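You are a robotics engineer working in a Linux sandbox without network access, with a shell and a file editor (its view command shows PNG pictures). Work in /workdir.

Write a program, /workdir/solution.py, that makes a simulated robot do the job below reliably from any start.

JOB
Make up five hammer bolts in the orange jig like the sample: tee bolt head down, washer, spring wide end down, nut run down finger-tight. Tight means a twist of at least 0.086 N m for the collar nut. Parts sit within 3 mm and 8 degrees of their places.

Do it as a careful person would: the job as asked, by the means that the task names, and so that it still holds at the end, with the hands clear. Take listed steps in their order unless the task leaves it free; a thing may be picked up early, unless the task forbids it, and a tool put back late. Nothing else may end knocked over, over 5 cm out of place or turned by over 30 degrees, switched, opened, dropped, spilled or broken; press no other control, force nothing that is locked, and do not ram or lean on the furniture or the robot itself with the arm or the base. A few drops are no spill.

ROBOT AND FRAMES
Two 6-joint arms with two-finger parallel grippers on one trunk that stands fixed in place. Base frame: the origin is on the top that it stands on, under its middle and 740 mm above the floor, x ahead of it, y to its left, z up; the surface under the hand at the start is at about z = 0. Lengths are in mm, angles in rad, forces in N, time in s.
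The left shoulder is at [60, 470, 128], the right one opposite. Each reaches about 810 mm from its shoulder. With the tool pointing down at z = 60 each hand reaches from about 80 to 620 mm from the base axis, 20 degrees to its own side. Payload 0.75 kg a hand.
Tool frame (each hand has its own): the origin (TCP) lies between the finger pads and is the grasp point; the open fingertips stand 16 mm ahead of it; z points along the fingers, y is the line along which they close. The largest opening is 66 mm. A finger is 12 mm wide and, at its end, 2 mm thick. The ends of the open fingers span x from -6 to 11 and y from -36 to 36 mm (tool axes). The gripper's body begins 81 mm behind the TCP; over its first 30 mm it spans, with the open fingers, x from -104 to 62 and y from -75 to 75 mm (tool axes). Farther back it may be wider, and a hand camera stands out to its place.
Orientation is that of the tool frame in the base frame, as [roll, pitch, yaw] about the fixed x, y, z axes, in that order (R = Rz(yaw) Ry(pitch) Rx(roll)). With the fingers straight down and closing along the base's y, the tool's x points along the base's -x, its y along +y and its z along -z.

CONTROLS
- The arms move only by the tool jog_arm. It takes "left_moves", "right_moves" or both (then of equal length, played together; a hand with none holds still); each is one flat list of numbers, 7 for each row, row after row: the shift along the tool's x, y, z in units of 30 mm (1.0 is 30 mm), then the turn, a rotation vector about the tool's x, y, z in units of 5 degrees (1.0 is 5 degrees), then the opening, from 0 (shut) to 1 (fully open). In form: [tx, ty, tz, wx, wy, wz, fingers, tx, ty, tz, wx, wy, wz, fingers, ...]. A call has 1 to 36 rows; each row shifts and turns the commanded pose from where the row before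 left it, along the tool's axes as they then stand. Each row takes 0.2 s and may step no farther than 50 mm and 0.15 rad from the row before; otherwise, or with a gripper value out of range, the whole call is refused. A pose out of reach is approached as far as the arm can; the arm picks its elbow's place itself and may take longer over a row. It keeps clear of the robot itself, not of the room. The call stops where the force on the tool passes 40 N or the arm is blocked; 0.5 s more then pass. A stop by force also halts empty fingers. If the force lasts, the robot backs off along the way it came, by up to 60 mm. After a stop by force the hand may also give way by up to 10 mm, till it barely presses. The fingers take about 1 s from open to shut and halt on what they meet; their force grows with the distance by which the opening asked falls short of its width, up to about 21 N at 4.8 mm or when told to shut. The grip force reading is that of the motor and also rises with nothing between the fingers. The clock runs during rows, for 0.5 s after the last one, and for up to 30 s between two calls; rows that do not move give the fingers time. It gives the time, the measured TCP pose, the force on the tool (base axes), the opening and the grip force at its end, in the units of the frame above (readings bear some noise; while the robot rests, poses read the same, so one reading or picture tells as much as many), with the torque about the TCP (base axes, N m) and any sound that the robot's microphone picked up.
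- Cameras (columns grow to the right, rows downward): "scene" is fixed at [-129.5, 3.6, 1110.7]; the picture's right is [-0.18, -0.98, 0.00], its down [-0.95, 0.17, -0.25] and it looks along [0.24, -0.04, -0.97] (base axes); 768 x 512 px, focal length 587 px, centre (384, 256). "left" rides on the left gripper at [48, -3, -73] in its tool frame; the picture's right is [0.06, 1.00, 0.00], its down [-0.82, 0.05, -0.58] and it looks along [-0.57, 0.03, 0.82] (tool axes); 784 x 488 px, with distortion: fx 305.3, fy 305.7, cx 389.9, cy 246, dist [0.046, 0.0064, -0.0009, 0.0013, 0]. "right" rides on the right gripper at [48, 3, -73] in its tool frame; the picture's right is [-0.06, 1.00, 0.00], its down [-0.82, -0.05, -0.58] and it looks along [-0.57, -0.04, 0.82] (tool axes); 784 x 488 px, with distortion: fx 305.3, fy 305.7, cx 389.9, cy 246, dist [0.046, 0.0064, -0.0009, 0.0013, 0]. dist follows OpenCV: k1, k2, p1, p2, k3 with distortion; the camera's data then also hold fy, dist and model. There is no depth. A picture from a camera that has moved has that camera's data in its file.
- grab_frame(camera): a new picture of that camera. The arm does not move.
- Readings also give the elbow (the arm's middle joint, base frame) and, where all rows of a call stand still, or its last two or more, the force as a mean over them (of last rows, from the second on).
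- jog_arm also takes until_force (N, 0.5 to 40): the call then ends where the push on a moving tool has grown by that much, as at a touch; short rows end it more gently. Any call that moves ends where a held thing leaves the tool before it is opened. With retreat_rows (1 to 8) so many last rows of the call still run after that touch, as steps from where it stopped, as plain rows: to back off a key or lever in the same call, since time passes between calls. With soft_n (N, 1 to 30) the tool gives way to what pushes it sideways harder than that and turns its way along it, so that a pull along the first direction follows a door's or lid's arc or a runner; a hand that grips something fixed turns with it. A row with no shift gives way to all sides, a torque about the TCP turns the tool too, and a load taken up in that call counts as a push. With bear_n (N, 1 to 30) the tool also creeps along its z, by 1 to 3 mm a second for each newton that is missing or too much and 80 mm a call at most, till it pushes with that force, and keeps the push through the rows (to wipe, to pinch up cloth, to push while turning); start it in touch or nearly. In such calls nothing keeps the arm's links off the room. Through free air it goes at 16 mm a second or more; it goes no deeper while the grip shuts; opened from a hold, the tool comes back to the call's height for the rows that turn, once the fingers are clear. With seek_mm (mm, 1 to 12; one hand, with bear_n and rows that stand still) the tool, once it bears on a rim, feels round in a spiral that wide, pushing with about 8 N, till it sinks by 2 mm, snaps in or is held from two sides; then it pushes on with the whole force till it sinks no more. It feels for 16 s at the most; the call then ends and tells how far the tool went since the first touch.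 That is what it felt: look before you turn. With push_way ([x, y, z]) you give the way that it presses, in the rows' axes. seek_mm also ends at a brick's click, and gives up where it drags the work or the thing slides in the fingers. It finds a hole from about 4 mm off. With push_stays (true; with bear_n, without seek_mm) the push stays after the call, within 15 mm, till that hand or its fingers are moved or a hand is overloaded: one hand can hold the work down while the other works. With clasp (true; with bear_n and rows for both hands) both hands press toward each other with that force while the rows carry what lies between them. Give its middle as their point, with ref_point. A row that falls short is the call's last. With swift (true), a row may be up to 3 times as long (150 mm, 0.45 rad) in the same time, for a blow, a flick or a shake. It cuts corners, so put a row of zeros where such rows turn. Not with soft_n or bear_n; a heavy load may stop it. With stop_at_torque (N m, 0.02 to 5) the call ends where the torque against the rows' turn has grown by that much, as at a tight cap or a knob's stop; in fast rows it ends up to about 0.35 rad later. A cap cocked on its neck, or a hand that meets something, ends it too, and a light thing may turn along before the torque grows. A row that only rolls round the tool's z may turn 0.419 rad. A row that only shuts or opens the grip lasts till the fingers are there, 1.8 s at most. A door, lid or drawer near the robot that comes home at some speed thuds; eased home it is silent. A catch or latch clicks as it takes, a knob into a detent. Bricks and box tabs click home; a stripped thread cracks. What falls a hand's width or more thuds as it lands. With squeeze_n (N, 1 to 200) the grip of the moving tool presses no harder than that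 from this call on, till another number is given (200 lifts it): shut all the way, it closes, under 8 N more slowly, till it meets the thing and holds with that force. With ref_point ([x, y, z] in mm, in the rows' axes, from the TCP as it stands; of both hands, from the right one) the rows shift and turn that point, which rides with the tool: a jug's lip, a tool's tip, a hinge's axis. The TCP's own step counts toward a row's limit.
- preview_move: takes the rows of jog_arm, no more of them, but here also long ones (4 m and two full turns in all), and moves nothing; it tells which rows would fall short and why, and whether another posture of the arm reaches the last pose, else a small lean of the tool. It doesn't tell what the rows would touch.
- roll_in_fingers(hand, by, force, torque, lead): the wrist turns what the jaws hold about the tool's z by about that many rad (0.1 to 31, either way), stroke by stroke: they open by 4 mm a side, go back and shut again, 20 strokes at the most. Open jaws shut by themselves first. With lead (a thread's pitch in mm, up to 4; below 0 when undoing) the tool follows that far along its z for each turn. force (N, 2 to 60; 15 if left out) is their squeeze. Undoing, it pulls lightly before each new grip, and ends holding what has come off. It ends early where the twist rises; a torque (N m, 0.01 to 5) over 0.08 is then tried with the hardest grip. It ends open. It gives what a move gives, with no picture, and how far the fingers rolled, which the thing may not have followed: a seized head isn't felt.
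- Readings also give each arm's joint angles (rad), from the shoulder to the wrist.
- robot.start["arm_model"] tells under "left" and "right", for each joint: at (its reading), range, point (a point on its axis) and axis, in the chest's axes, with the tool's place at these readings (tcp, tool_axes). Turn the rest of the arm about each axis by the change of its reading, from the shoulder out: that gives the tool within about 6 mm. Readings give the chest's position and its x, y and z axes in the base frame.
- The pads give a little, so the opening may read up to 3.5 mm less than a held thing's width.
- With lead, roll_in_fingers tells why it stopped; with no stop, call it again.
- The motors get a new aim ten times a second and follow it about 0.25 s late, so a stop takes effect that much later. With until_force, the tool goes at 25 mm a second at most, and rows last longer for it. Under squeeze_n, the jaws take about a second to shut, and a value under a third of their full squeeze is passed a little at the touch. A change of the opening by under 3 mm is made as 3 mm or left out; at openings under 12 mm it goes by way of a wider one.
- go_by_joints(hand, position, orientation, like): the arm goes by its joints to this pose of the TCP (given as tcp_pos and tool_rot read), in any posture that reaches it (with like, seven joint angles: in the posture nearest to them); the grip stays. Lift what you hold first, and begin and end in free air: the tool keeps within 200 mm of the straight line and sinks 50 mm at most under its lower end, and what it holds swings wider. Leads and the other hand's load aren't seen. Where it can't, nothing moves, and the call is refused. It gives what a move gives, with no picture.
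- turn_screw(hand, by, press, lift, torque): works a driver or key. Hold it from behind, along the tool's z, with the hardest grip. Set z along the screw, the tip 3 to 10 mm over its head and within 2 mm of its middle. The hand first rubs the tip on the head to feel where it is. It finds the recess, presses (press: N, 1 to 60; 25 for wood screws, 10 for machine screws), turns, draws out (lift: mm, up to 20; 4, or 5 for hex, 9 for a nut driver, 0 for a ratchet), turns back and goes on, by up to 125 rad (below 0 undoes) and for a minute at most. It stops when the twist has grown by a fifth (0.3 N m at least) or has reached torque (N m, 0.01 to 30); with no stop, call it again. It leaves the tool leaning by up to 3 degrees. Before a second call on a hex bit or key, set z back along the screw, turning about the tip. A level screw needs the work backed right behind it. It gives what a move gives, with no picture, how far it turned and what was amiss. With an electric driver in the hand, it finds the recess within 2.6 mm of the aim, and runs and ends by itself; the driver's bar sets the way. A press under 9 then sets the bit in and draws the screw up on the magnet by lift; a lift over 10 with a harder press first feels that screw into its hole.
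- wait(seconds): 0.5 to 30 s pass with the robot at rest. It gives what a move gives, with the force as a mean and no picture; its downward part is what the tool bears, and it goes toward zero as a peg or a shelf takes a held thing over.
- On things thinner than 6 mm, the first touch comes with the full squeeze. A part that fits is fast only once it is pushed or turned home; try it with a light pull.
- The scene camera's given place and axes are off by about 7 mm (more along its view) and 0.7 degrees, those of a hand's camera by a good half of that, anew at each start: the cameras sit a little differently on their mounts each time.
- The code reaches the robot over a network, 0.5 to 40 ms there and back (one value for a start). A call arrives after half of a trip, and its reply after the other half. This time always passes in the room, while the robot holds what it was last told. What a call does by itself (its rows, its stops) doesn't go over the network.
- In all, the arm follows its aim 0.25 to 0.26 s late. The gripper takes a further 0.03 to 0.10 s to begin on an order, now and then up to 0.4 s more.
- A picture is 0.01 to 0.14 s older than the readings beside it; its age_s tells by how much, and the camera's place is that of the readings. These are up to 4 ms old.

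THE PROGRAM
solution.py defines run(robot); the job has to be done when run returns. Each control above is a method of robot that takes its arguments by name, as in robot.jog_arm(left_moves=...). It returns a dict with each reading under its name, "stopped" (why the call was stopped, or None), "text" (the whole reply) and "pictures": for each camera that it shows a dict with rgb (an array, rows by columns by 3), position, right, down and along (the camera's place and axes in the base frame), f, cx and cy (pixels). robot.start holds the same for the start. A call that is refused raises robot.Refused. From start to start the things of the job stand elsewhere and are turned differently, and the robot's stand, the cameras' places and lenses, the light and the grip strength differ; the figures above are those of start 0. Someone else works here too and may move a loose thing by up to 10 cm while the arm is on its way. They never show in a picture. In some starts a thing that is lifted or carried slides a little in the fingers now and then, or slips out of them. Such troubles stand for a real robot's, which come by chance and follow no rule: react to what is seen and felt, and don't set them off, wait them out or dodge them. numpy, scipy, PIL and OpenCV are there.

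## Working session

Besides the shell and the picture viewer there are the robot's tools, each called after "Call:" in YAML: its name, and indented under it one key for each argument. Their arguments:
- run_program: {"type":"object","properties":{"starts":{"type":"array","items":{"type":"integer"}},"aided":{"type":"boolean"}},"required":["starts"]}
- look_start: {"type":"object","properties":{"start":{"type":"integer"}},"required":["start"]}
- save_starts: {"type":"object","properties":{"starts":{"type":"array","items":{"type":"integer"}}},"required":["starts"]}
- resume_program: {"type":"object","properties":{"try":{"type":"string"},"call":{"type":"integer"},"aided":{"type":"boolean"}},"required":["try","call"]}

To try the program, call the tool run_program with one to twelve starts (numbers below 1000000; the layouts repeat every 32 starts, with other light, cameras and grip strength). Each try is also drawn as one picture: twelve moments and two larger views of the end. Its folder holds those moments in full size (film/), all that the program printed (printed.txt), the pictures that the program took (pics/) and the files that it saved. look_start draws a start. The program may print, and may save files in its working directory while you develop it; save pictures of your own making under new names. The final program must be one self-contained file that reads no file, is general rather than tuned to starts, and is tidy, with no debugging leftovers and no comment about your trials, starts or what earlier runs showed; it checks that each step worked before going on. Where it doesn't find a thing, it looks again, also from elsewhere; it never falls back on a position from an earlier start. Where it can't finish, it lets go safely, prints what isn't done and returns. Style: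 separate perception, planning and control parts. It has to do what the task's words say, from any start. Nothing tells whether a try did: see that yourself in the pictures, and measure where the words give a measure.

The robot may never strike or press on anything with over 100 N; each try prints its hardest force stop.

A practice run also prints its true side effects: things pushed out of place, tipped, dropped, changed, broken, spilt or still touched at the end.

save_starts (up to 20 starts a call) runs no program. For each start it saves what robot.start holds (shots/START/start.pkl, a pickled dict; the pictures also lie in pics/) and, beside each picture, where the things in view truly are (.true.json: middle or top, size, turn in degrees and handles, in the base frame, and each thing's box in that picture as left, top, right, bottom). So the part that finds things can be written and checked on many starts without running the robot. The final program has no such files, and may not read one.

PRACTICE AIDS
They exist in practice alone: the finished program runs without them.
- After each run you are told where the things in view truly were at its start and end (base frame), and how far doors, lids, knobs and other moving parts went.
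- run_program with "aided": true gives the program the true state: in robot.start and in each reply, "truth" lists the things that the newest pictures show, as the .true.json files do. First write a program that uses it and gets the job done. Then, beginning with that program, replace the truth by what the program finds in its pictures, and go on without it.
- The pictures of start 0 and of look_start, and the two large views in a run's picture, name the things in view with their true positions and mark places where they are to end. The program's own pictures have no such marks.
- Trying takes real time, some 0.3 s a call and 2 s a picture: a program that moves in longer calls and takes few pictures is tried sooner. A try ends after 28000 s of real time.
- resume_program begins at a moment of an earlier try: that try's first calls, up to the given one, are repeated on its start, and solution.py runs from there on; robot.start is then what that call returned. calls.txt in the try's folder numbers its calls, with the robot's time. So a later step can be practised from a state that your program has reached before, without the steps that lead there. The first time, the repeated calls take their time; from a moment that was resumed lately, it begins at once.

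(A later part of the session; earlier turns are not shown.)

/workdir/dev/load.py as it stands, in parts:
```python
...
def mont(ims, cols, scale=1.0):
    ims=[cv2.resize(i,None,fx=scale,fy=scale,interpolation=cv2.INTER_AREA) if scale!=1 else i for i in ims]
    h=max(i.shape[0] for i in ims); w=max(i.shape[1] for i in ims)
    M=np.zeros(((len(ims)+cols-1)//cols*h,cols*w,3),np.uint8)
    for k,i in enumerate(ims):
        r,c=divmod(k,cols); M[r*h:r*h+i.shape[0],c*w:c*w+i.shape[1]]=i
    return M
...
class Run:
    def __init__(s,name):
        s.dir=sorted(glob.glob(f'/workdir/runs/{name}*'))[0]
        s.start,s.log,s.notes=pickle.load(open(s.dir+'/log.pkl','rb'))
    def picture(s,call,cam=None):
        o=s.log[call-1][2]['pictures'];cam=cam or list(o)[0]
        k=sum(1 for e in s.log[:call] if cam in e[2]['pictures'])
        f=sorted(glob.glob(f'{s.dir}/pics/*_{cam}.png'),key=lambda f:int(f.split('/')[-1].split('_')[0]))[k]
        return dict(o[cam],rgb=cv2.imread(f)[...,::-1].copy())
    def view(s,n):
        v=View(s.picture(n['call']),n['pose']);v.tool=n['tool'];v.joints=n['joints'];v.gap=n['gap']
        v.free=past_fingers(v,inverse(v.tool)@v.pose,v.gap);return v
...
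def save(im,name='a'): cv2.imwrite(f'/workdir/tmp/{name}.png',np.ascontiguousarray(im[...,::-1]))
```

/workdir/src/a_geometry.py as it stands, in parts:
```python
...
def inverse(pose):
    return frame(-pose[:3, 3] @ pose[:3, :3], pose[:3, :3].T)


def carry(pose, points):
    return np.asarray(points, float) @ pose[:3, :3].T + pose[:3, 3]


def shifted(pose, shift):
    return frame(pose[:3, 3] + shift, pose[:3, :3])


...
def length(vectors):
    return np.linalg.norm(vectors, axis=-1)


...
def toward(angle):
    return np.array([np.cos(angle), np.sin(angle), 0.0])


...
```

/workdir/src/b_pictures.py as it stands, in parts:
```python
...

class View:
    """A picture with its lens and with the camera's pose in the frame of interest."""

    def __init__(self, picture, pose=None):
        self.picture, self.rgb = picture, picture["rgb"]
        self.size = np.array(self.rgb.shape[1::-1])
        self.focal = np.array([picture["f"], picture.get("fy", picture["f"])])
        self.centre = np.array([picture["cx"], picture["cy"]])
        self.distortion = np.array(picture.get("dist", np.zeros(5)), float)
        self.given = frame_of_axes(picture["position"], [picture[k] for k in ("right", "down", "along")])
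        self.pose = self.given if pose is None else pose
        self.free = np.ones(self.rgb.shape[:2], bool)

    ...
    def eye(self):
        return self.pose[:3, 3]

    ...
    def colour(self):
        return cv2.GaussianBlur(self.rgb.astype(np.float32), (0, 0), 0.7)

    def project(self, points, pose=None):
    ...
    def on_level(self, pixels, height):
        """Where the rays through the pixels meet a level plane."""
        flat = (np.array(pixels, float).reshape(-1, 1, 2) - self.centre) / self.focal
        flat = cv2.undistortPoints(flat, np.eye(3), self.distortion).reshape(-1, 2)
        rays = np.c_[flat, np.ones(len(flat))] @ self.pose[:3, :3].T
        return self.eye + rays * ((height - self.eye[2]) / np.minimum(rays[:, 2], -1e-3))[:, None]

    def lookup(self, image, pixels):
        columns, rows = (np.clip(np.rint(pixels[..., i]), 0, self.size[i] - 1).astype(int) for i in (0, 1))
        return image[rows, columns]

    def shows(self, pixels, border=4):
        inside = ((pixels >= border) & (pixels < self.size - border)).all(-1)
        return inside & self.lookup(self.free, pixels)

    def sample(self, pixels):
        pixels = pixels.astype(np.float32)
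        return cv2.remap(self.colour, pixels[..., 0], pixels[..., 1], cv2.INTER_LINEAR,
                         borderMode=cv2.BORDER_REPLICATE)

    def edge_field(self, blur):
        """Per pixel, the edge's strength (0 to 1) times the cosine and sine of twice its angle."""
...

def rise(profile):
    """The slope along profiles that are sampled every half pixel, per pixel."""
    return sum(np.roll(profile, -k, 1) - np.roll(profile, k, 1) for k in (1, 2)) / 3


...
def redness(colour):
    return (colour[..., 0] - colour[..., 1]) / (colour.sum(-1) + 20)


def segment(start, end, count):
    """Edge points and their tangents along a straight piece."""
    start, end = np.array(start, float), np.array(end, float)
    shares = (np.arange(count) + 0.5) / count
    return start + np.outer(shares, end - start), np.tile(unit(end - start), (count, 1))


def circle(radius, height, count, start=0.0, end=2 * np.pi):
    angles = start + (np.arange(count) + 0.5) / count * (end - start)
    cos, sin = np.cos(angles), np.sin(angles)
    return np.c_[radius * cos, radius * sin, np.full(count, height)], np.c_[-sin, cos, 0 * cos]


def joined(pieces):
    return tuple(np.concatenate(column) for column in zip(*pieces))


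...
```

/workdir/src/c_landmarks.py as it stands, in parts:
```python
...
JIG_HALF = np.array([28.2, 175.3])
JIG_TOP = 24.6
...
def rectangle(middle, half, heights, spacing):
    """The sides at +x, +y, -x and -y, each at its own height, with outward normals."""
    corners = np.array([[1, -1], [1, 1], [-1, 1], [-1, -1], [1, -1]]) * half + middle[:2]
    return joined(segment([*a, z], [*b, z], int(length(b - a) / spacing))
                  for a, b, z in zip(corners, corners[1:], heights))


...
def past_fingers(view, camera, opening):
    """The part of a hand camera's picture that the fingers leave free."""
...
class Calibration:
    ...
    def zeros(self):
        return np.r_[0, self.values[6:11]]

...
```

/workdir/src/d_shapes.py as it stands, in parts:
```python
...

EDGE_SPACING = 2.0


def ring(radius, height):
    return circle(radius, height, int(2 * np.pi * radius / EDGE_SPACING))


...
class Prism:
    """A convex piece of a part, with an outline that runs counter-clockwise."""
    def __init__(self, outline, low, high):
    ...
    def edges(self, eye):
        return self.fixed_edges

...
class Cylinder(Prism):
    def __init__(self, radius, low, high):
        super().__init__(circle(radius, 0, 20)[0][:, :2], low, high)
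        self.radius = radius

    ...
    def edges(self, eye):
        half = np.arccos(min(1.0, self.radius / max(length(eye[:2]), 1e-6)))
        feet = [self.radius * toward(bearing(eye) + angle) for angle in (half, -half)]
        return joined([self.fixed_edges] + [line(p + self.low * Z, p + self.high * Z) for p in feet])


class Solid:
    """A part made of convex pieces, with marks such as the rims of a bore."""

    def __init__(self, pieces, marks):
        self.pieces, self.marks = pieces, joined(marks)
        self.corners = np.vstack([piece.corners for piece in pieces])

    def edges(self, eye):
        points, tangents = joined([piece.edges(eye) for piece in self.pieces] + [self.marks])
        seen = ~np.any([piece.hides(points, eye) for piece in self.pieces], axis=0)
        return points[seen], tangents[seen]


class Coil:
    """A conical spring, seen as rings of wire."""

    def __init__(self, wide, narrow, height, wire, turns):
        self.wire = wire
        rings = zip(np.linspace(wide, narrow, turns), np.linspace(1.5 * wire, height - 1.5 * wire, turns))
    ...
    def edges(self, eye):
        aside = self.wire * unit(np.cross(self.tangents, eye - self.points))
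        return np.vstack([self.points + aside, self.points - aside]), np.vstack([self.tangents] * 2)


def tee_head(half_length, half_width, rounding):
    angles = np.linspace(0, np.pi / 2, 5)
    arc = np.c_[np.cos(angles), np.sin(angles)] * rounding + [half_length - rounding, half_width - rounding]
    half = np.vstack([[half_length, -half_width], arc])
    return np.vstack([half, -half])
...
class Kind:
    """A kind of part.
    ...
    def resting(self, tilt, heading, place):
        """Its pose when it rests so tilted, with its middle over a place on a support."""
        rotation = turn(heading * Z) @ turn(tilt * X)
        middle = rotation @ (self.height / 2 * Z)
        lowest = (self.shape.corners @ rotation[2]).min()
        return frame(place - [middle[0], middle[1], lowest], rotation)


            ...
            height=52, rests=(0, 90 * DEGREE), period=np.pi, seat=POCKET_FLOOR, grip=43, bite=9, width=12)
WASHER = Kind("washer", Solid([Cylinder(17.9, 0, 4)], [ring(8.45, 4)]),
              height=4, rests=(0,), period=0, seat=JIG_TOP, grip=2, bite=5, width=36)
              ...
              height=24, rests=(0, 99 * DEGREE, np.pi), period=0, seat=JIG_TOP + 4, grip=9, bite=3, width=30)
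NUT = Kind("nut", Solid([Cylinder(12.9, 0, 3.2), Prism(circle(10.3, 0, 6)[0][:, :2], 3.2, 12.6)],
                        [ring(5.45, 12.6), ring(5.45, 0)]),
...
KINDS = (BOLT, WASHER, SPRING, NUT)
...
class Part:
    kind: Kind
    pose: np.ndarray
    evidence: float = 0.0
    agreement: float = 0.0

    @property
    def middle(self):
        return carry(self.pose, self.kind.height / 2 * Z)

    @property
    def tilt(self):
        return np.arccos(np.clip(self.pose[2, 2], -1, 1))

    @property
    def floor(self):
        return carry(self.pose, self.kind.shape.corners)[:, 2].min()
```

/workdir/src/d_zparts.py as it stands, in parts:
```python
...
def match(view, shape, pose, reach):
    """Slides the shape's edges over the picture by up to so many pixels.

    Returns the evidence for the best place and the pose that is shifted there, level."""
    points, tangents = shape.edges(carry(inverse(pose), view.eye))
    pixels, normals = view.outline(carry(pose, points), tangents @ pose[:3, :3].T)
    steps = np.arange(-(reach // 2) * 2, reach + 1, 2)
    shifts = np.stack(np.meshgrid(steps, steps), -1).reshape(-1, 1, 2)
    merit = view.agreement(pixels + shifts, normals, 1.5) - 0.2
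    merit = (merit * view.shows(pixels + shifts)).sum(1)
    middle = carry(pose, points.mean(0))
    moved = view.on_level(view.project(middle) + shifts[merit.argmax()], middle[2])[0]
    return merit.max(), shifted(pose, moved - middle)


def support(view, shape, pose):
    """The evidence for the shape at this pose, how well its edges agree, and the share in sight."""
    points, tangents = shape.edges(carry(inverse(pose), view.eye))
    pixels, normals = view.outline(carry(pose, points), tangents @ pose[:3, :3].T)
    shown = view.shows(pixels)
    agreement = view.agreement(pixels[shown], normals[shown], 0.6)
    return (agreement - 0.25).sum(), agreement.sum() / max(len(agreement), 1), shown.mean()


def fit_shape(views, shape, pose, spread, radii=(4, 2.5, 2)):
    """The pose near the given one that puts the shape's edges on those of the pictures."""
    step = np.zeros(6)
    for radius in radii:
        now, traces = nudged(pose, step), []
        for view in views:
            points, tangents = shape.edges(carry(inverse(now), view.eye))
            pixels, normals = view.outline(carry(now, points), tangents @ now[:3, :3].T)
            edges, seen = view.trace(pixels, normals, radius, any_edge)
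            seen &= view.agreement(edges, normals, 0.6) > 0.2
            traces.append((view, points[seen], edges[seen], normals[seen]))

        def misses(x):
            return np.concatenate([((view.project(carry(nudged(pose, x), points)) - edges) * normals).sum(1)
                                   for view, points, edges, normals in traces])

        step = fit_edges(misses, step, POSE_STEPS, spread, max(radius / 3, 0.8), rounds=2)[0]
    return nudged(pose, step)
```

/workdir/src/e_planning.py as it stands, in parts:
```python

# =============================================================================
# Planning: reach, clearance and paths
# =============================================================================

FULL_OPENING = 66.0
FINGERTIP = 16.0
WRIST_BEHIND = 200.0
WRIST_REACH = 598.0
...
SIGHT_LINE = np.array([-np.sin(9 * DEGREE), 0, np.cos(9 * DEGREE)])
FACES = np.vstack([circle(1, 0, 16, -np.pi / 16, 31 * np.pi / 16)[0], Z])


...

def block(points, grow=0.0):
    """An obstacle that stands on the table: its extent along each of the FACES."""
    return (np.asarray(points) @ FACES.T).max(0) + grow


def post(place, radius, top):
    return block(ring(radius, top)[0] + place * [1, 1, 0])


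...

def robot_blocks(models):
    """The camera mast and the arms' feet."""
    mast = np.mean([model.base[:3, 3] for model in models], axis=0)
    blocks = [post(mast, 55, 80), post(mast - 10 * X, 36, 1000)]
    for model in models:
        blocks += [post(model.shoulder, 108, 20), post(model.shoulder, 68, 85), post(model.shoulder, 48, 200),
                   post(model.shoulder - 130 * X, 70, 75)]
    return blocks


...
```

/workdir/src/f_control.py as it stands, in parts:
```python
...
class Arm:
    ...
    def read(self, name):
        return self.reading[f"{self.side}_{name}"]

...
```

```bash
cd /workdir; python3 - <<'E'
p='/workdir/src/d_shapes.py';s=open(p).read()
s=s.replace("Prism(circle(10.3, 0, 6)[0][:, :2], 3.2, 12.6)","Prism(circle(10.3, 0, 6, np.pi / 6, 13 * np.pi / 6)[0][:, :2], 3.2, 12.6)")
s=s.replace('''NUT = Kind("nut", Solid([Cylinder(12.9, 0, 3.2), Prism(circle(10.3, 0, 6, np.pi / 6, 13 * np.pi / 6)[0][:, :2], 3.2, 12.6)],
                        [ring(5.45, 12.6), ring(5.45, 0)]),''','''HEXAGON = [10.3 * toward(corner * np.pi / 3)[:2] for corner in range(6)]
NUT = Kind("nut", Solid([Cylinder(12.9, 0, 3.2), Prism(HEXAGON, 3.2, 12.6)], [ring(5.45, 12.6), ring(5.45, 0)]),''')
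open(p,'w').write(s)
p='/workdir/src/b_pictures.py';s=open(p).read()
s=s.replace('''def segment(start''','''def warmth(colour):
    return (colour[..., 0] - colour[..., 2]) / (colour.sum(-1) + 20)


def segment(start''')
open(p,'w').write(s)
p='/workdir/src/e_planning.py';s=open(p).read()
a=s.index('def block(points');b=s.index('def robot_blocks')
blk=s[a:b];s=s[:a]+s[b:]
f='FACES = np.vstack([circle(1, 0, 16, -np.pi / 16, 31 * np.pi / 16)[0], Z])\n';s=s.replace(f,'')
open(p,'w').write(s)
open('/workdir/src/d_tfixtures.py','w').write('''

# =============================================================================
# Perception: the racks and the sample's stand
# =============================================================================

'''+f+'''RACK_PLATE, RACK_PEG, RACK_TOP = 6.0, 18.0, 26.0
SAMPLE_TOP = 70.0


'''+blk+'''def outside(obstacle, points):
    """How far points lie beside an obstacle's footprint; negative within it."""
    return (np.asarray(points) @ FACES[:-1].T - obstacle[:-1]).max(-1)


def votes(views, masks, points):
    """For each point, how many pictures show it, and in how many it lies before the mask."""
    shown, hits = np.zeros((2, *points.shape[:-1]), int)
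    for view, mask in zip(views, masks):
        pixels = view.project(points)
        seen = view.shows(pixels)
        shown += seen
        hits += seen & (view.lookup(mask, pixels) > 0)
    return shown, hits


@dataclass
class Fixtures:
    """The wooden racks, and the stand with the sample and its card, as obstacles."""

    racks: list = field(default_factory=list)
    stands: list = field(default_factory=list)
    jig: np.ndarray = field(default_factory=lambda: block(rectangle(0 * Z, JIG_HALF, [JIG_TOP] * 4, 2)[0]))

    def supports(self, kind, place):
        """The heights on which a part of this kind can rest near the place."""
        heights, within = [], False
        on_rack = [RACK_PLATE, RACK_PEG] if kind is WASHER else [RACK_PLATE]
        for obstacle, tops in [(self.jig, [JIG_TOP])] + [(rack, on_rack) for rack in self.racks]:
            beside = outside(obstacle, place)
            heights += tops if beside < 5 else []
            within |= beside < -20
        return heights + ([] if within else [0.0])

    def holds_sample(self, place):
        return any(outside(stand, place) < 4 for stand in self.stands)


def find_fixtures(views):
    fixtures = Fixtures()
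    wood = [warmth(view.colour) > 0.12 for view in views]
    table = [(redness(view.colour) < -0.02) for view in views]
    backdrop = [cv2.erode((w | t).astype(np.uint8), np.ones((5, 5))) for w, t in zip(wood, table)]
    grid = np.stack(np.meshgrid(np.arange(-400, 450, 4.0), np.arange(-660, 660, 4.0), [RACK_PLATE]), -1)[:, :, 0]
    shown, wooden = votes(views, wood, grid)
    mask = (wooden > 0) & (wooden > votes(views, table, grid)[1]) & (outside(fixtures.jig, grid) > 12)
    count, labels = cv2.connectedComponents(cv2.morphologyEx(mask.astype(np.uint8), cv2.MORPH_OPEN, np.ones((2, 2))))
    for label in np.flatnonzero(np.bincount(labels.ravel(), minlength=count)[1:] > 200) + 1:
        footprint = grid[labels == label] * [1, 1, 0]
        columns = grid[outside(block(footprint), grid) < 6] * [1, 1, 0]
        air = columns + np.outer(np.arange(SAMPLE_TOP + 10, 160, 8), Z)[:, None]
        shown, clear = votes(views, backdrop, air)
        tall = air[(shown >= 2) & (clear == 0)]
        if len(tall) > 30:
            fixtures.stands += [block(footprint + SAMPLE_TOP * Z, 2), block(tall, 5)]
        else:
            fixtures.racks.append(block(footprint + RACK_TOP * Z))
    return fixtures
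''')
E
cat >> src/d_zparts.py <<'E'


def spots(view):
    """The pixels where something small lies: edges on the table, and grey on wood or orange."""
    warm = (warmth(view.colour) > 0.12).astype(np.uint8)
    busy = (length(view.edge_field(0.6)) > 0.5) & (cv2.dilate(warm, np.ones((7, 7))) == 0)
    scale = view.focal[0] / view.eye[2]
    for contour in cv2.findContours(warm, cv2.RETR_EXTERNAL, cv2.CHAIN_APPROX_SIMPLE)[0]:
        if cv2.contourArea(contour) > (40 * scale) ** 2:
            hull = cv2.fillConvexPoly(np.zeros_like(warm), cv2.convexHull(contour), 1)
            busy |= (cv2.erode(hull, np.ones((7, 7))) > warm) & (redness(view.colour) > -0.045)
    density = cv2.GaussianBlur((busy & view.free).astype(np.float32), (0, 0), 9 * scale)
    width = int(25 * scale)
    peaks = np.argwhere((density == cv2.dilate(density, np.ones((width, width)))) & (density > 0.2))[:, ::-1]
    return peaks[view.shows(peaks, 10)].astype(float)


def headings(kind, tilt):
    """The headings worth trying for a part that rests at this tilt."""
    period = 2 * np.pi if 0 < tilt < np.pi else kind.period
    return np.arange(0, period - 1e-6, np.pi / 8) if period else [0.0]


def fitted(views, kind, pose, spread=(4, 4, 1.5, 0.02, 0.02, 0.25)):
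    pose = fit_shape(views, kind.shape, pose, spread)
    evidence, agreement, shown = support(views[-1], kind.shape, pose)
    return Part(kind, pose, evidence, agreement * min(1.0, shown / 0.6))


def identify(view, pixel, fixtures, reach=13.0):
    """The part, of any kind and however it rests, that best explains the picture near the pixel."""
    tries = []
    for kind in KINDS:
        for tilt in kind.rests:
            middle = Part(kind, kind.resting(tilt, 0, 0 * Z)).middle[2]
            for height in fixtures.supports(kind, view.on_level(pixel, middle + RACK_PLATE)[0]):
                place = view.on_level(pixel, middle + height)[0] - middle * Z
                pixels = int(reach * view.focal[0] / (view.eye[2] - middle))
                evidence, pose = max((match(view, kind.shape, kind.resting(tilt, heading, place), pixels)
                                      for heading in headings(kind, tilt)), key=lambda found: found[0])
                tries.append((evidence, kind, pose))
    tries.sort(key=lambda found: -found[0])
    return max((fitted([view], kind, pose) for evidence, kind, pose in tries[:5]), key=lambda part: part.evidence)
E
cat > tmp/t13.py <<'E'
exec(open('/workdir/dev/load.py').read())
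import time
out=[]
for name in sorted(glob.glob('runs/010*'))+['runs/009_start22']:
    R=Run(name[5:]+('' if name[-1]!='2' else '/'));S=[R.view(n) for n in R.notes if n['tag']=='sweep'];T=R.notes[-1]['things']
    t0=time.time();F=find_fixtures(S)
    print(name,[(int(-b[8]),int(b[0]),int(-b[12]),int(b[4]),int(b[16])) for b in F.racks],[(int(-b[8]),int(b[0]),int(-b[12]),int(b[4]),int(b[16])) for b in F.stands],round(time.time()-t0,1))
    w=np.array([t['centre'] for t in T if t['name']=='wide washer']);off=np.array([40,245,0])-w.min(0)*[1,1,0]
    P=np.array([t['centre'] for t in T])+off
    rb=[post(off,55,80),post(off+[60,470,0],108,20),post(off+[60,-470,0],108,20)]
    for i,v in enumerate(S):
        for px in spots(v):
            p=v.on_level(px,12)[0]
            if abs(p[1]-off[1])>560 or not -70<p[0]-off[0]<660 or F.holds_sample(p) or min(outside(b,p) for b in rb)<0 or length((p-v.eye)[:2])>1.1*v.eye[2]: continue
            part=identify(v,px,F);d=length(P-part.middle);k=d.argmin()
            out.append((name[5:],i,px,part.kind.name,part.pose,part.evidence,part.agreement,T[k]['name'],d[k],k,len(T)))
    print('  ',round(time.time()-t0),sum(o[0]==name[5:] for o in out),'missed',[T[k]['name'] for k in range(len(T)) if not any(o[0]==name[5:] and o[9]==k and o[8]<5 and o[3] in o[7] for o in out)])
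pickle.dump(out,open('tmp/ident.pkl','wb'))
for kind in KINDS:
    good=np.array([o[5:7] for o in out if o[3]==kind.name and o[8]<5 and o[3] in o[7]]);bad=[o for o in out if o[3]==kind.name and not(o[8]<5 and o[3] in o[7])]
    print(kind.name,len(good),np.percentile(good,[0,10,50],axis=0).T.round(2).tolist(),'bad',len(bad),[(int(o[5]),round(float(o[6]),2),int(o[8]),o[7][-4:],int(o[4][2,2]*9)) for o in sorted(bad,key=lambda o:-o[5])[:9]])
E
python3 tmp/t13.py
```

```text
runs/010_start10 [(-39, 104, -596, -568, 26), (15, 128, 220, 396, 26)] [(142, 230, -97, 102, 72), (135, 237, -104, 109, 157), (-122, -6, 217, 402, 72), (-129, 1, 211, 341, 157)] 0.7
   33 115 missed ['tee bolt', 'tee bolt', 'tee bolt', 'tee bolt']Traceback (most recent call last):
  File "/workdir/tmp/t13.py", line 5, in <module>
    R=Run(name[5:]+('' if name[-1]!='2' else '/'));S=[R.view(n) for n in R.notes if n['tag']=='sweep'];T=R.notes[-1]['things']
  File "<string>", line 17, in __init__
NotADirectoryError: [Errno 20] Not a directory: '/workdir/runs/010_start2/calls.txt/log.pkl'
```

```bash
cd /workdir; python3 - <<'E'
p='/workdir/src/d_tfixtures.py';s=open(p).read()
a=s.index('def find_fixtures')
s=s[:a]+'''def find_fixtures(views):
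    """Finds the wooden plates; the one with a card upright on a long side bears the sample."""
    wood = [warmth(view.colour) > 0.14 for view in views]
    table = [redness(view.colour) < -0.02 for view in views]
    card = [~w & ~t & (view.colour.mean(2) > 70) for view, w, t in zip(views, wood, table)]
    grid = np.stack(np.meshgrid(np.arange(-400, 450, 4.0), np.arange(-660, 660, 4.0), [RACK_PLATE]), -1)[:, :, 0]
    fixtures = Fixtures()
    mask = (votes(views, wood, grid)[1] > votes(views, table, grid)[1]) & (outside(fixtures.jig, grid) > 12)
    count, labels = cv2.connectedComponents(cv2.morphologyEx(mask.astype(np.uint8), cv2.MORPH_OPEN, np.ones((2, 2))))
    for label in np.flatnonzero(np.bincount(labels.ravel(), minlength=count)[1:] > 200) + 1:
        footprint = grid[labels == label] * [1, 1, 0]
        corners = np.c_[cv2.boxPoints(cv2.minAreaRect(footprint[:, :2].astype(np.float32))), np.zeros(4)]
        sides = sorted(zip(corners, np.roll(corners, 1, 0)), key=lambda side: -length(side[0] - side[1]))[:2]
        rear = segment(*max(sides, key=lambda side: side[0][0] + side[1][0]), 12)[0]
        shown, white = votes(views, card, rear + np.outer([45, 60, 75], Z)[:, None])
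        if white.sum() > 0.5 * shown.sum() and abs(rear[:, 1].mean()) < 450:
            rear += 0.15 * (footprint.mean(0) - rear.mean(0))
            fixtures.stands += [block(footprint + SAMPLE_TOP * Z), block(rear + (CARD_TOP - 12) * Z, 12)]
        else:
            fixtures.racks.append(block(footprint + RACK_TOP * Z))
        if DEBUG: print(round(white.sum()/max(shown.sum(),1),2),end=' ')
    return fixtures
'''
s=s.replace('SAMPLE_TOP = 70.0','SAMPLE_TOP, CARD_TOP = 70.0, 112.0\nDEBUG = True')
open(p,'w').write(s)
p='/workdir/dev/load.py';s=open(p).read()
s=s.replace("sorted(glob.glob(f'/workdir/runs/{name}*'))[0]","sorted(glob.glob(f'/workdir/runs/{name}*'),key=len)[0]");open(p,'w').write(s)
E
sed -i "s/Run(name\[5:\]+('' if name\[-1\]!='2' else '\/'))/Run(name[5:])/" tmp/t13.py; python3 tmp/t13.py
```

```text
0.93 0.13 0.0 runs/010_start10 [(-116, -8, 219, 396, 26), (15, 128, 220, 396, 26)] [(148, 224, -95, 100, 70), (205, 229, -101, 102, 112)] 0.7
   44 139 missed ['tee bolt', 'tee bolt']
0.71 0.89 0.19 0.0 runs/010_start2 [(-39, 108, -600, -568, 26), (-120, -4, 215, 400, 26), (11, 132, 216, 400, 26)] [(144, 232, -95, 116, 70), (213, 237, -99, 118, 112)] 0.7
   39 121 missed ['tee bolt']
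1.0 0.84 0.0 0.15 runs/010_start20 [(-39, 104, -600, -564, 26), (15, 132, 216, 400, 26), (-120, -4, 219, 400, 26)] [(148, 232, -95, 104, 70), (213, 237, -99, 107, 112)] 0.8
   43 139 missed []
0.0 0.8 0.0 0.18 runs/010_start25 [(-35, 104, -600, -568, 26), (15, 128, 216, 400, 26), (-120, -4, 219, 400, 26)] [(148, 228, -95, 104, 70), (209, 233, -99, 107, 112)] 0.7
   35 114 missed ['tee bolt']
0.41 0.92 0.15 0.0 runs/010_start30 [(-39, 104, -600, -568, 26), (-120, -4, 215, 400, 26), (11, 128, 216, 400, 26)] [(144, 228, -99, 104, 70), (209, 233, -103, 107, 112)] 0.7
   37 123 missed ['tee bolt']
0.0 0.84 0.21 0.0 runs/010_start8 [(-39, 108, -600, -568, 26), (-120, -4, 219, 400, 26), (15, 132, 220, 400, 26)] [(144, 236, -95, 104, 70), (217, 241, -99, 107, 112)] 0.6
   39 126 missed []
1.0 0.87 0.09 0.0 runs/009_start22 [(-39, 104, -600, -564, 26), (-120, -4, 219, 400, 26), (15, 132, 220, 400, 26)] [(148, 232, -95, 104, 70), (213, 237, -99, 107, 112)] 0.7
   39 126 missed ['tee bolt']
bolt 72 [[18.78, 29.81, 40.96], [0.37, 0.44, 0.52]] bad 62 [(46, 0.56, 50, 'bolt', 8), (43, 0.55, 23, 'bolt', 8), (42, 0.55, 54, 'sher', 8), (40, 0.64, 189, ' nut', 8), (40, 0.5, 77, 'bolt', 8), (38, 0.51, 40, 'bolt', 8), (37, 0.5, 48, 'sher', 8), (36, 0.6, 270, 'sher', 8), (35, 0.52, 202, ' nut', 8)]
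washer 113 [[42.24, 68.42, 76.63], [0.62, 0.86, 0.92]] bad 38 [(81, 0.95, 13, 'sher', 8), (80, 0.95, 13, 'sher', 8), (78, 0.93, 16, 'sher', 8), (78, 0.92, 13, 'sher', 8), (77, 0.93, 15, 'sher', 8), (76, 0.92, 15, 'sher', 8), (76, 0.92, 12, 'sher', 8), (76, 0.92, 15, 'sher', 8), (75, 0.9, 19, 'sher', 8)]
spring 89 [[13.33, 24.32, 45.52], [0.33, 0.39, 0.49]] bad 271 [(91, 0.73, 78, 'sher', -2), (90, 0.72, 79, 'sher', -2), (86, 0.7, 77, 'sher', -1), (83, 0.68, 5, ' nut', 8), (83, 0.68, 5, ' nut', 8), (82, 0.68, 77, 'sher', -1), (81, 0.68, 77, 'sher', -1), (80, 0.67, 6, ' nut', 8), (77, 0.65, 11, 'bolt', -1)]
nut 48 [[20.89, 32.07, 46.2], [0.43, 0.5, 0.59]] bad 195 [(71, 0.76, 76, 'ring', 8), (68, 0.74, 115, 'ring', 8), (66, 0.7, 70, ' nut', 8), (65, 0.73, 115, 'ring', 8), (63, 0.71, 58, ' nut', 8), (63, 0.7, 67, 'ring', 8), (62, 0.7, 77, 'ring', 8), (61, 0.7, 165, ' nut', 8), (60, 0.7, 168, ' nut', 8)]
```

```bash
cd /workdir; sed -i '/DEBUG/d' src/d_tfixtures.py; cat > tmp/t14.py <<'E'
exec(open('/workdir/dev/load.py').read())
def metal(view):
    c=view.colour;red=redness(c);warm=warmth(c)
    table=(red<-0.015)&view.free
    small=cv2.resize(np.dstack([red*table,c[...,1]*table,table]).astype(np.float32),None,fx=1/8,fy=1/8,interpolation=cv2.INTER_AREA)
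    s=cv2.resize(cv2.GaussianBlur(small,(0,0),4),tuple(view.size.tolist()))
    tr=(s[...,0]-.06*.02)/(s[...,2]+.02);tg=(s[...,1]+.02*np.median(c[...,1][table]))/(s[...,2]+.02)
    grey=np.clip((1-red/tr-.18)/.3,0,1)
    bright=np.clip((c[...,1]/tg-1.2)/.2,0,1)
    return np.maximum(grey,bright)*np.clip((.16-warm)/.06,0,1)*view.free
ims=[]
for name,i in(('010_start2',2),('010_start2',9),('010_start25',3),('010_start25',8),('010_start20',4),('010_start8',9)):
    R=Run(name);v=[R.view(n) for n in R.notes if n['tag']=='sweep'][i]
    ims+=[v.rgb[:250],np.dstack([(metal(v)*255).astype(np.uint8)[:250]]*3)]
save(mont(ims,2))
E
python3 tmp/t14.py
```

```text
(no output)
```

View /workdir/tmp/a.png

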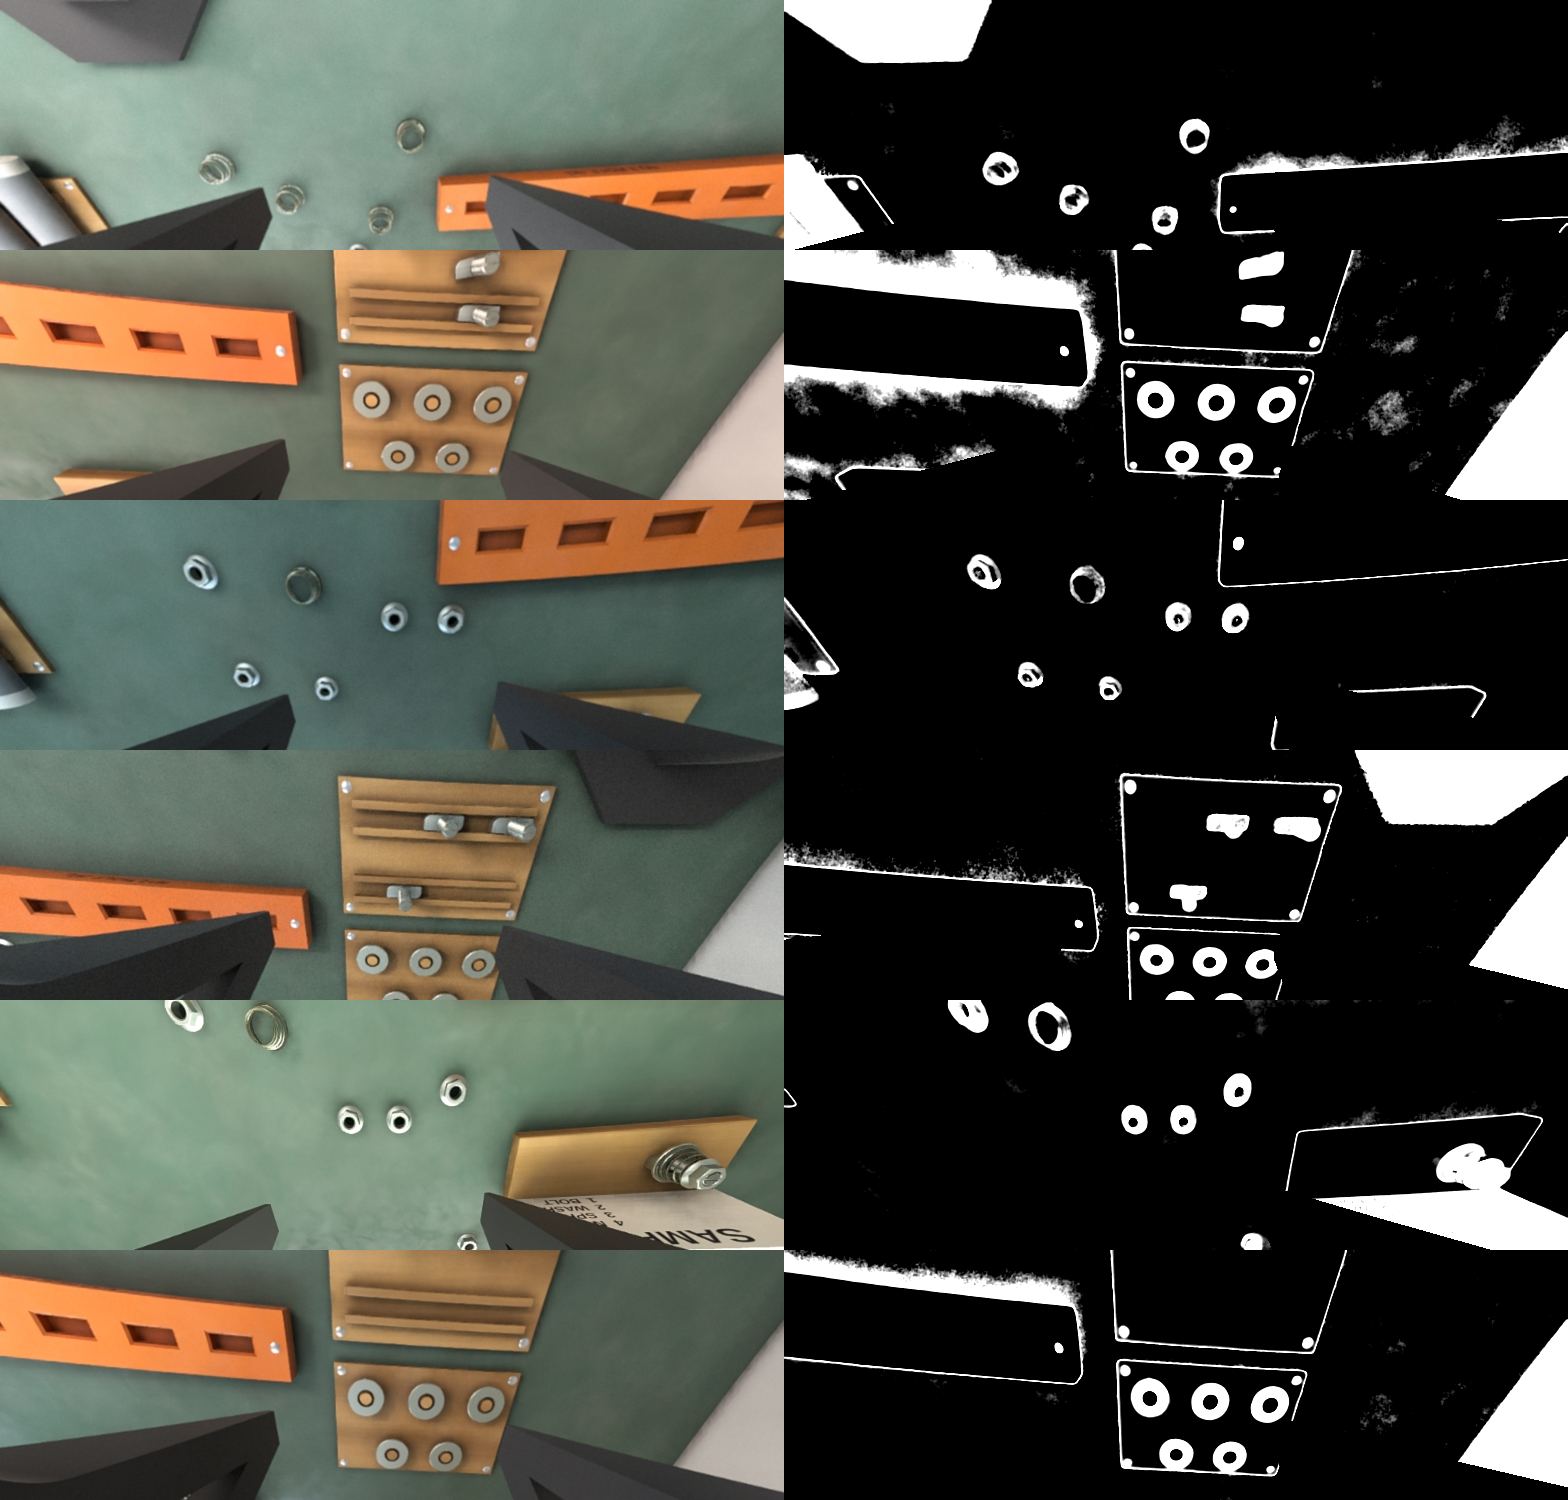

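```bash
cd /workdir; python3 - <<'E'
p='/workdir/src/b_pictures.py';s=open(p).read()
s=s.replace('''    def __init__(self, picture, pose=None):
        self.picture, self.rgb = picture, picture["rgb"]''','''    def __init__(self, picture, pose=None, gains=(1, 1, 1)):
        self.picture, self.rgb, self.gains = picture, picture["rgb"], np.float32(gains)''')
s=s.replace('''        return cv2.GaussianBlur(self.rgb.astype(np.float32), (0, 0), 0.7)
''','''        return cv2.GaussianBlur(self.rgb * self.gains, (0, 0), 0.7)

    @cached_property
    def metal(self):
        """Per pixel, from 0 to 1: greyer or brighter than the table nearby, and neither wood nor orange."""
        red, green = redness(self.colour), self.colour[..., 1]
        table = (red < -0.03) & self.free
        sums = np.dstack([red * table, green * table, table]).astype(np.float32)
        sums = cv2.GaussianBlur(cv2.resize(sums, None, fx=1 / 8, fy=1 / 8, interpolation=cv2.INTER_AREA), (0, 0), 4)
        sums = cv2.resize(sums, tuple(self.size.tolist())) + 0.02 * np.array([-0.07, np.median(green), 1])
        greyer = (0.8 - red * sums[..., 2] / sums[..., 0]) / 0.3
        brighter = (green * sums[..., 2] / sums[..., 1] - 1.25) / 0.2
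        cool = (0.17 - warmth(self.colour)) / 0.06
        return (np.clip(np.minimum(np.maximum(greyer, brighter), cool), 0, 1) * self.free).astype(np.float32)

    @cached_property
    def near_metal(self):
        return cv2.dilate(self.metal, np.ones((5, 5)))
''')
s=s.replace('''def rise(profile):''','''def white_balance(view):
    """The gains that give the table, which fills most of the picture, its usual green."""
    colours = view.rgb[view.free] + 1.0
    ratios = colours / colours[:, 1:2]
    return TABLE_COLOUR / np.median(ratios[ratios[:, 0] < 0.96], axis=0)


def rise(profile):''')
s=s.replace('''class View:''','''TABLE_COLOUR = np.array([0.77, 1.0, 0.89])


class View:''')
open(p,'w').write(s)
p='/workdir/src/d_shapes.py';s=open(p).read()
s=s.replace('''    def __init__(self, pieces, marks):
        self.pieces, self.marks = pieces, joined(marks)
''','''    def __init__(self, pieces, marks, hole=None):
        self.pieces, self.marks, self.hole = pieces, joined(marks), hole
''')
s=s.replace('''        return points[seen], tangents[seen]
''','''        return points[seen], tangents[seen]

    def paint(self, canvas, project):
        for piece in self.pieces:
            cv2.fillConvexPoly(canvas, cv2.convexHull(project(piece.corners)), 1, shift=FINE_BITS)
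        if self.hole is not None:
            cv2.fillPoly(canvas, [project(self.hole)], 0, shift=FINE_BITS)
''')
s=s.replace('''np.vstack([self.tangents] * 2)
''','''np.vstack([self.tangents] * 2)

    def paint(self, canvas, project):
        rings = project(self.points).reshape(-1, 24, 2)
        scale = length(np.ptp(project(self.corners), axis=0)) / 2 ** FINE_BITS / 50
        cv2.polylines(canvas, list(rings), True, 1, max(1, round(2.4 * self.wire * scale)), shift=FINE_BITS)
''')
s=s.replace('EDGE_SPACING = 2.0','EDGE_SPACING = 2.0\nFINE_BITS = 4')
s=s.replace("[ring(8.45, 4)]),","[ring(8.45, 4)], hole=ring(8.45, 4)[0]),")
s=s.replace("[ring(5.45, 12.6), ring(5.45, 0)]),","[ring(5.45, 12.6), ring(5.45, 0)]),")
s=s.replace('''    evidence: float = 0.0
    agreement: float = 0.0
''','''    score: float = 0.0
''')
open(p,'w').write(s)
p='/workdir/src/d_zparts.py';s=open(p).read()
s=s.replace('''    merit = view.agreement(pixels + shifts, normals, 1.5) - 0.2
    merit = (merit * view.shows(pixels + shifts)).sum(1)
''','''    moved = pixels + shifts
    merit = view.agreement(moved, normals, 1.5) * view.lookup(view.near_metal, moved) - 0.15
    merit = (merit * view.shows(moved)).mean(1)
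''').replace('''    moved = view.on_level(view.project(middle) + shifts[merit.argmax()], middle[2])[0]
    return merit.max(), shifted(pose, moved - middle)''','''    best = view.on_level(view.project(middle) + shifts[merit.argmax()], middle[2])[0]
    return merit.max(), shifted(pose, best - middle)''').replace('Returns the evidence for','Returns the merit of')
a=s.index('def support(');b=s.index('def fit_shape')
s=s[:a]+'''def edge_support(view, shape, pose):
    """How well the shape's edges agree with the picture, and the share of them that is in sight."""
    points, tangents = shape.edges(carry(inverse(pose), view.eye))
    pixels, normals = view.outline(carry(pose, points), tangents @ pose[:3, :3].T)
    shown = view.shows(pixels)
    agreement = view.agreement(pixels, normals, 0.6) * view.lookup(view.near_metal, pixels)
    return max(0.0, agreement[shown].sum()) / max(shown.sum(), 1), shown.mean()


def overlap(view, shape, pose):
    """How well the shape's silhouette coincides with the metal round it, from 0 to 1."""
    outline = view.project(carry(pose, shape.corners))
    border = max(2, round(5 * view.focal[0] / length(pose[:3, 3] - view.eye)))
    low = np.clip(outline.min(0).astype(int) - border, 0, view.size - 1)
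    high = np.clip(outline.max(0).astype(int) + border + 1, low + 1, view.size)
    window = np.s_[low[1]:high[1], low[0]:high[0]]
    canvas = np.zeros(view.free[window].shape, np.uint8)
    shape.paint(canvas, lambda points: np.int32((view.project(carry(pose, points)) - low) * 2 ** FINE_BITS))
    inside, metal = canvas * view.free[window], view.metal[window]
    return (inside * metal).sum() / (np.maximum(inside, metal).sum() + 1)


def likeness(view, shape, pose):
    agreement, shown = edge_support(view, shape, pose)
    return np.sqrt(agreement) * overlap(view, shape, pose) * min(1.0, shown / 0.75)


'''+s[b:]
a=s.index('def spots(');b=s.index('def headings')
s=s[:a]+'''def spots(view):
    """The pixels where a patch of metal of about a part's size lies."""
    scale = view.focal[0] / view.eye[2]
    edgy = cv2.dilate(length(view.edge_field(0.6)), np.ones((int(6 * scale) + 1,) * 2)) > 0.5
    metal = cv2.morphologyEx(view.metal, cv2.MORPH_OPEN, np.ones((2, 2))) * edgy
    density = cv2.GaussianBlur(metal, (0, 0), 11 * scale) - 0.7 * cv2.blur(view.metal, (int(70 * scale),) * 2)
    peaks = (density == cv2.dilate(density, np.ones((int(28 * scale),) * 2))) & (density > 0.12)
    peaks = np.argwhere(peaks)[:, ::-1].astype(float)
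    return peaks[view.shows(peaks, 10)]


'''+s[b:]
a=s.index('def fitted(')
s=s[:a]+'''def fitted(views, kind, pose, spread=(4, 4, 1.0, 0.02, 0.02, 0.25)):
    pose = fit_shape(views, kind.shape, pose, spread)
    return Part(kind, pose, likeness(views[-1], kind.shape, pose))


def identify(view, pixel, fixtures, reach=13.0):
    """The parts, of any kind and however they rest, that best explain the picture near the pixel."""
    tries = []
    for kind in KINDS:
        for tilt in kind.rests:
            middle = Part(kind, kind.resting(tilt, 0, 0 * Z)).middle[2]
            for height in fixtures.supports(kind, view.on_level(pixel, middle + RACK_PLATE)[0]):
                place = view.on_level(pixel, middle + height)[0] - middle * Z
                pixels = int(reach * view.focal[0] / (view.eye[2] - middle))
                found = [match(view, kind.shape, kind.resting(tilt, heading, place), pixels)
                         for heading in headings(kind, tilt)]
                found.sort(key=lambda item: -item[0])
                tries += [Part(kind, pose, likeness(view, kind.shape, pose)) for merit, pose in found[:3]]
    tries.sort(key=lambda part: -part.score)
    return sorted((fitted([view], part.kind, part.pose) for part in tries[:6]), key=lambda part: -part.score)
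'''
open(p,'w').write(s)
p='/workdir/dev/load.py';s=open(p).read()
s=s.replace("""        v=View(s.picture(n['call']),n['pose']);""","""        if not hasattr(s,'gains'): s.gains={}
        if n['side'] not in s.gains:
            m=next(m for m in s.notes if m.get('side')==n['side']);w=View(s.picture(m['call']));w.free=past_fingers(w,inverse(m['tool'])@m['pose'],m['gap']);s.gains[n['side']]=white_balance(w)
        v=View(s.picture(n['call']),n['pose'],s.gains[n['side']]);""");open(p,'w').write(s)
s=open('/workdir/tmp/t13.py').read()
s=s.replace("part=identify(v,px,F)","part=identify(v,px,F)[0]").replace("part.evidence,part.agreement","part.score,edge_support(v,part.kind.shape,part.pose)[0]").replace("(int(o[5]),","(o[0][9:],o[1],round(float(o[5]),2),")
s=s.replace("print(name,[(","print(name,[g.round(2) for g in R.gains.values()],len(F.racks),len(F.stands)) or 0 and print(name,[(")
open('/workdir/tmp/t13.py','w').write(s)
E
python3 tmp/t13.py
```

```text
runs/010_start10 [array([0.99, 1.  , 0.93]), array([0.99, 1.  , 0.92])] 3 2
   43 102 missed []
runs/010_start2 [array([0.89, 1.  , 0.99]), array([0.84, 1.  , 1.05])] 3 2
   35 79 missed []
runs/010_start20 [array([0.91, 1.  , 1.05]), array([0.93, 1.  , 1.05])] 3 2
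   45 95 missed []
runs/010_start25 [array([0.98, 1.  , 0.94]), array([0.92, 1.  , 0.99])] 3 2
   35 85 missed []
runs/010_start30 [array([0.92, 1.  , 1.01]), array([0.92, 1.  , 0.97])] 3 2
   39 93 missed []
runs/010_start8 [array([0.97, 1.  , 0.94]), array([0.92, 1.  , 0.97])] 3 2
   37 91 missed []
runs/009_start22 [array([0.93, 1.  , 1.02]), array([0.91, 1.  , 1.  ])] 2 2
   33 83 missed ['tee bolt']
bolt 83 [[0.25, 0.31, 0.43], [0.32, 0.39, 0.49]] bad 49 [('22', 8, 0.46, 0.43, 182, ' nut', 8), ('22', 3, 0.41, 0.44, 27, 'bolt', 8), ('20', 6, 0.4, 0.47, 61, 'bolt', 8), ('20', 1, 0.39, 0.41, 71, 'ring', 8), ('8', 0, 0.38, 0.5, 210, 'bolt', 8), ('30', 6, 0.35, 0.43, 9, 'bolt', 8), ('10', 10, 0.35, 0.29, 260, 'sher', 8), ('22', 5, 0.34, 0.36, 5, 'bolt', 8), ('20', 0, 0.34, 0.4, 61, 'ring', 8)]
washer 104 [[0.17, 0.41, 0.54], [0.46, 0.84, 0.91]] bad 17 [('8', 8, 0.64, 0.86, 16, 'sher', 8), ('22', 4, 0.59, 0.85, 17, 'sher', 8), ('25', 7, 0.59, 0.85, 16, 'sher', 8), ('20', 7, 0.58, 0.88, 16, 'sher', 8), ('22', 4, 0.56, 0.89, 15, 'sher', 8), ('22', 4, 0.55, 0.81, 18, 'sher', 8), ('22', 5, 0.53, 0.84, 18, 'sher', 8), ('8', 2, 0.3, 0.41, 12, 'ring', 8), ('20', 2, 0.25, 0.3, 81, 'ring', 8)]
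spring 67 [[0.14, 0.21, 0.28], [0.23, 0.34, 0.43]] bad 11 [('2', 5, 0.32, 0.4, 196, ' nut', -1), ('30', 11, 0.3, 0.31, 261, ' nut', -1), ('10', 11, 0.29, 0.33, 118, ' nut', -1), ('22', 1, 0.25, 0.39, 6, 'sher', -8), ('25', 10, 0.16, 0.38, 10, 'sher', 8), ('30', 3, 0.15, 0.16, 243, 'ring', -8), ('10', 3, 0.14, 0.15, 270, ' nut', 8), ('10', 10, 0.14, 0.28, 7, 'sher', 8), ('2', 8, 0.12, 0.23, 48, 'sher', -1)]
nut 68 [[0.34, 0.4, 0.56], [0.44, 0.5, 0.62]] bad 229 [('25', 3, 0.69, 0.84, 54, ' nut', -8), ('8', 5, 0.68, 0.78, 69, ' nut', -8), ('8', 5, 0.66, 0.64, 219, ' nut', 8), ('8', 4, 0.65, 0.71, 68, ' nut', -8), ('30', 4, 0.65, 0.81, 57, ' nut', -8), ('8', 4, 0.65, 0.6, 219, ' nut', 8), ('20', 3, 0.63, 0.69, 66, 'ring', 8), ('30', 4, 0.61, 0.8, 69, ' nut', -8), ('22', 6, 0.61, 0.69, 167, ' nut', 8)]
```

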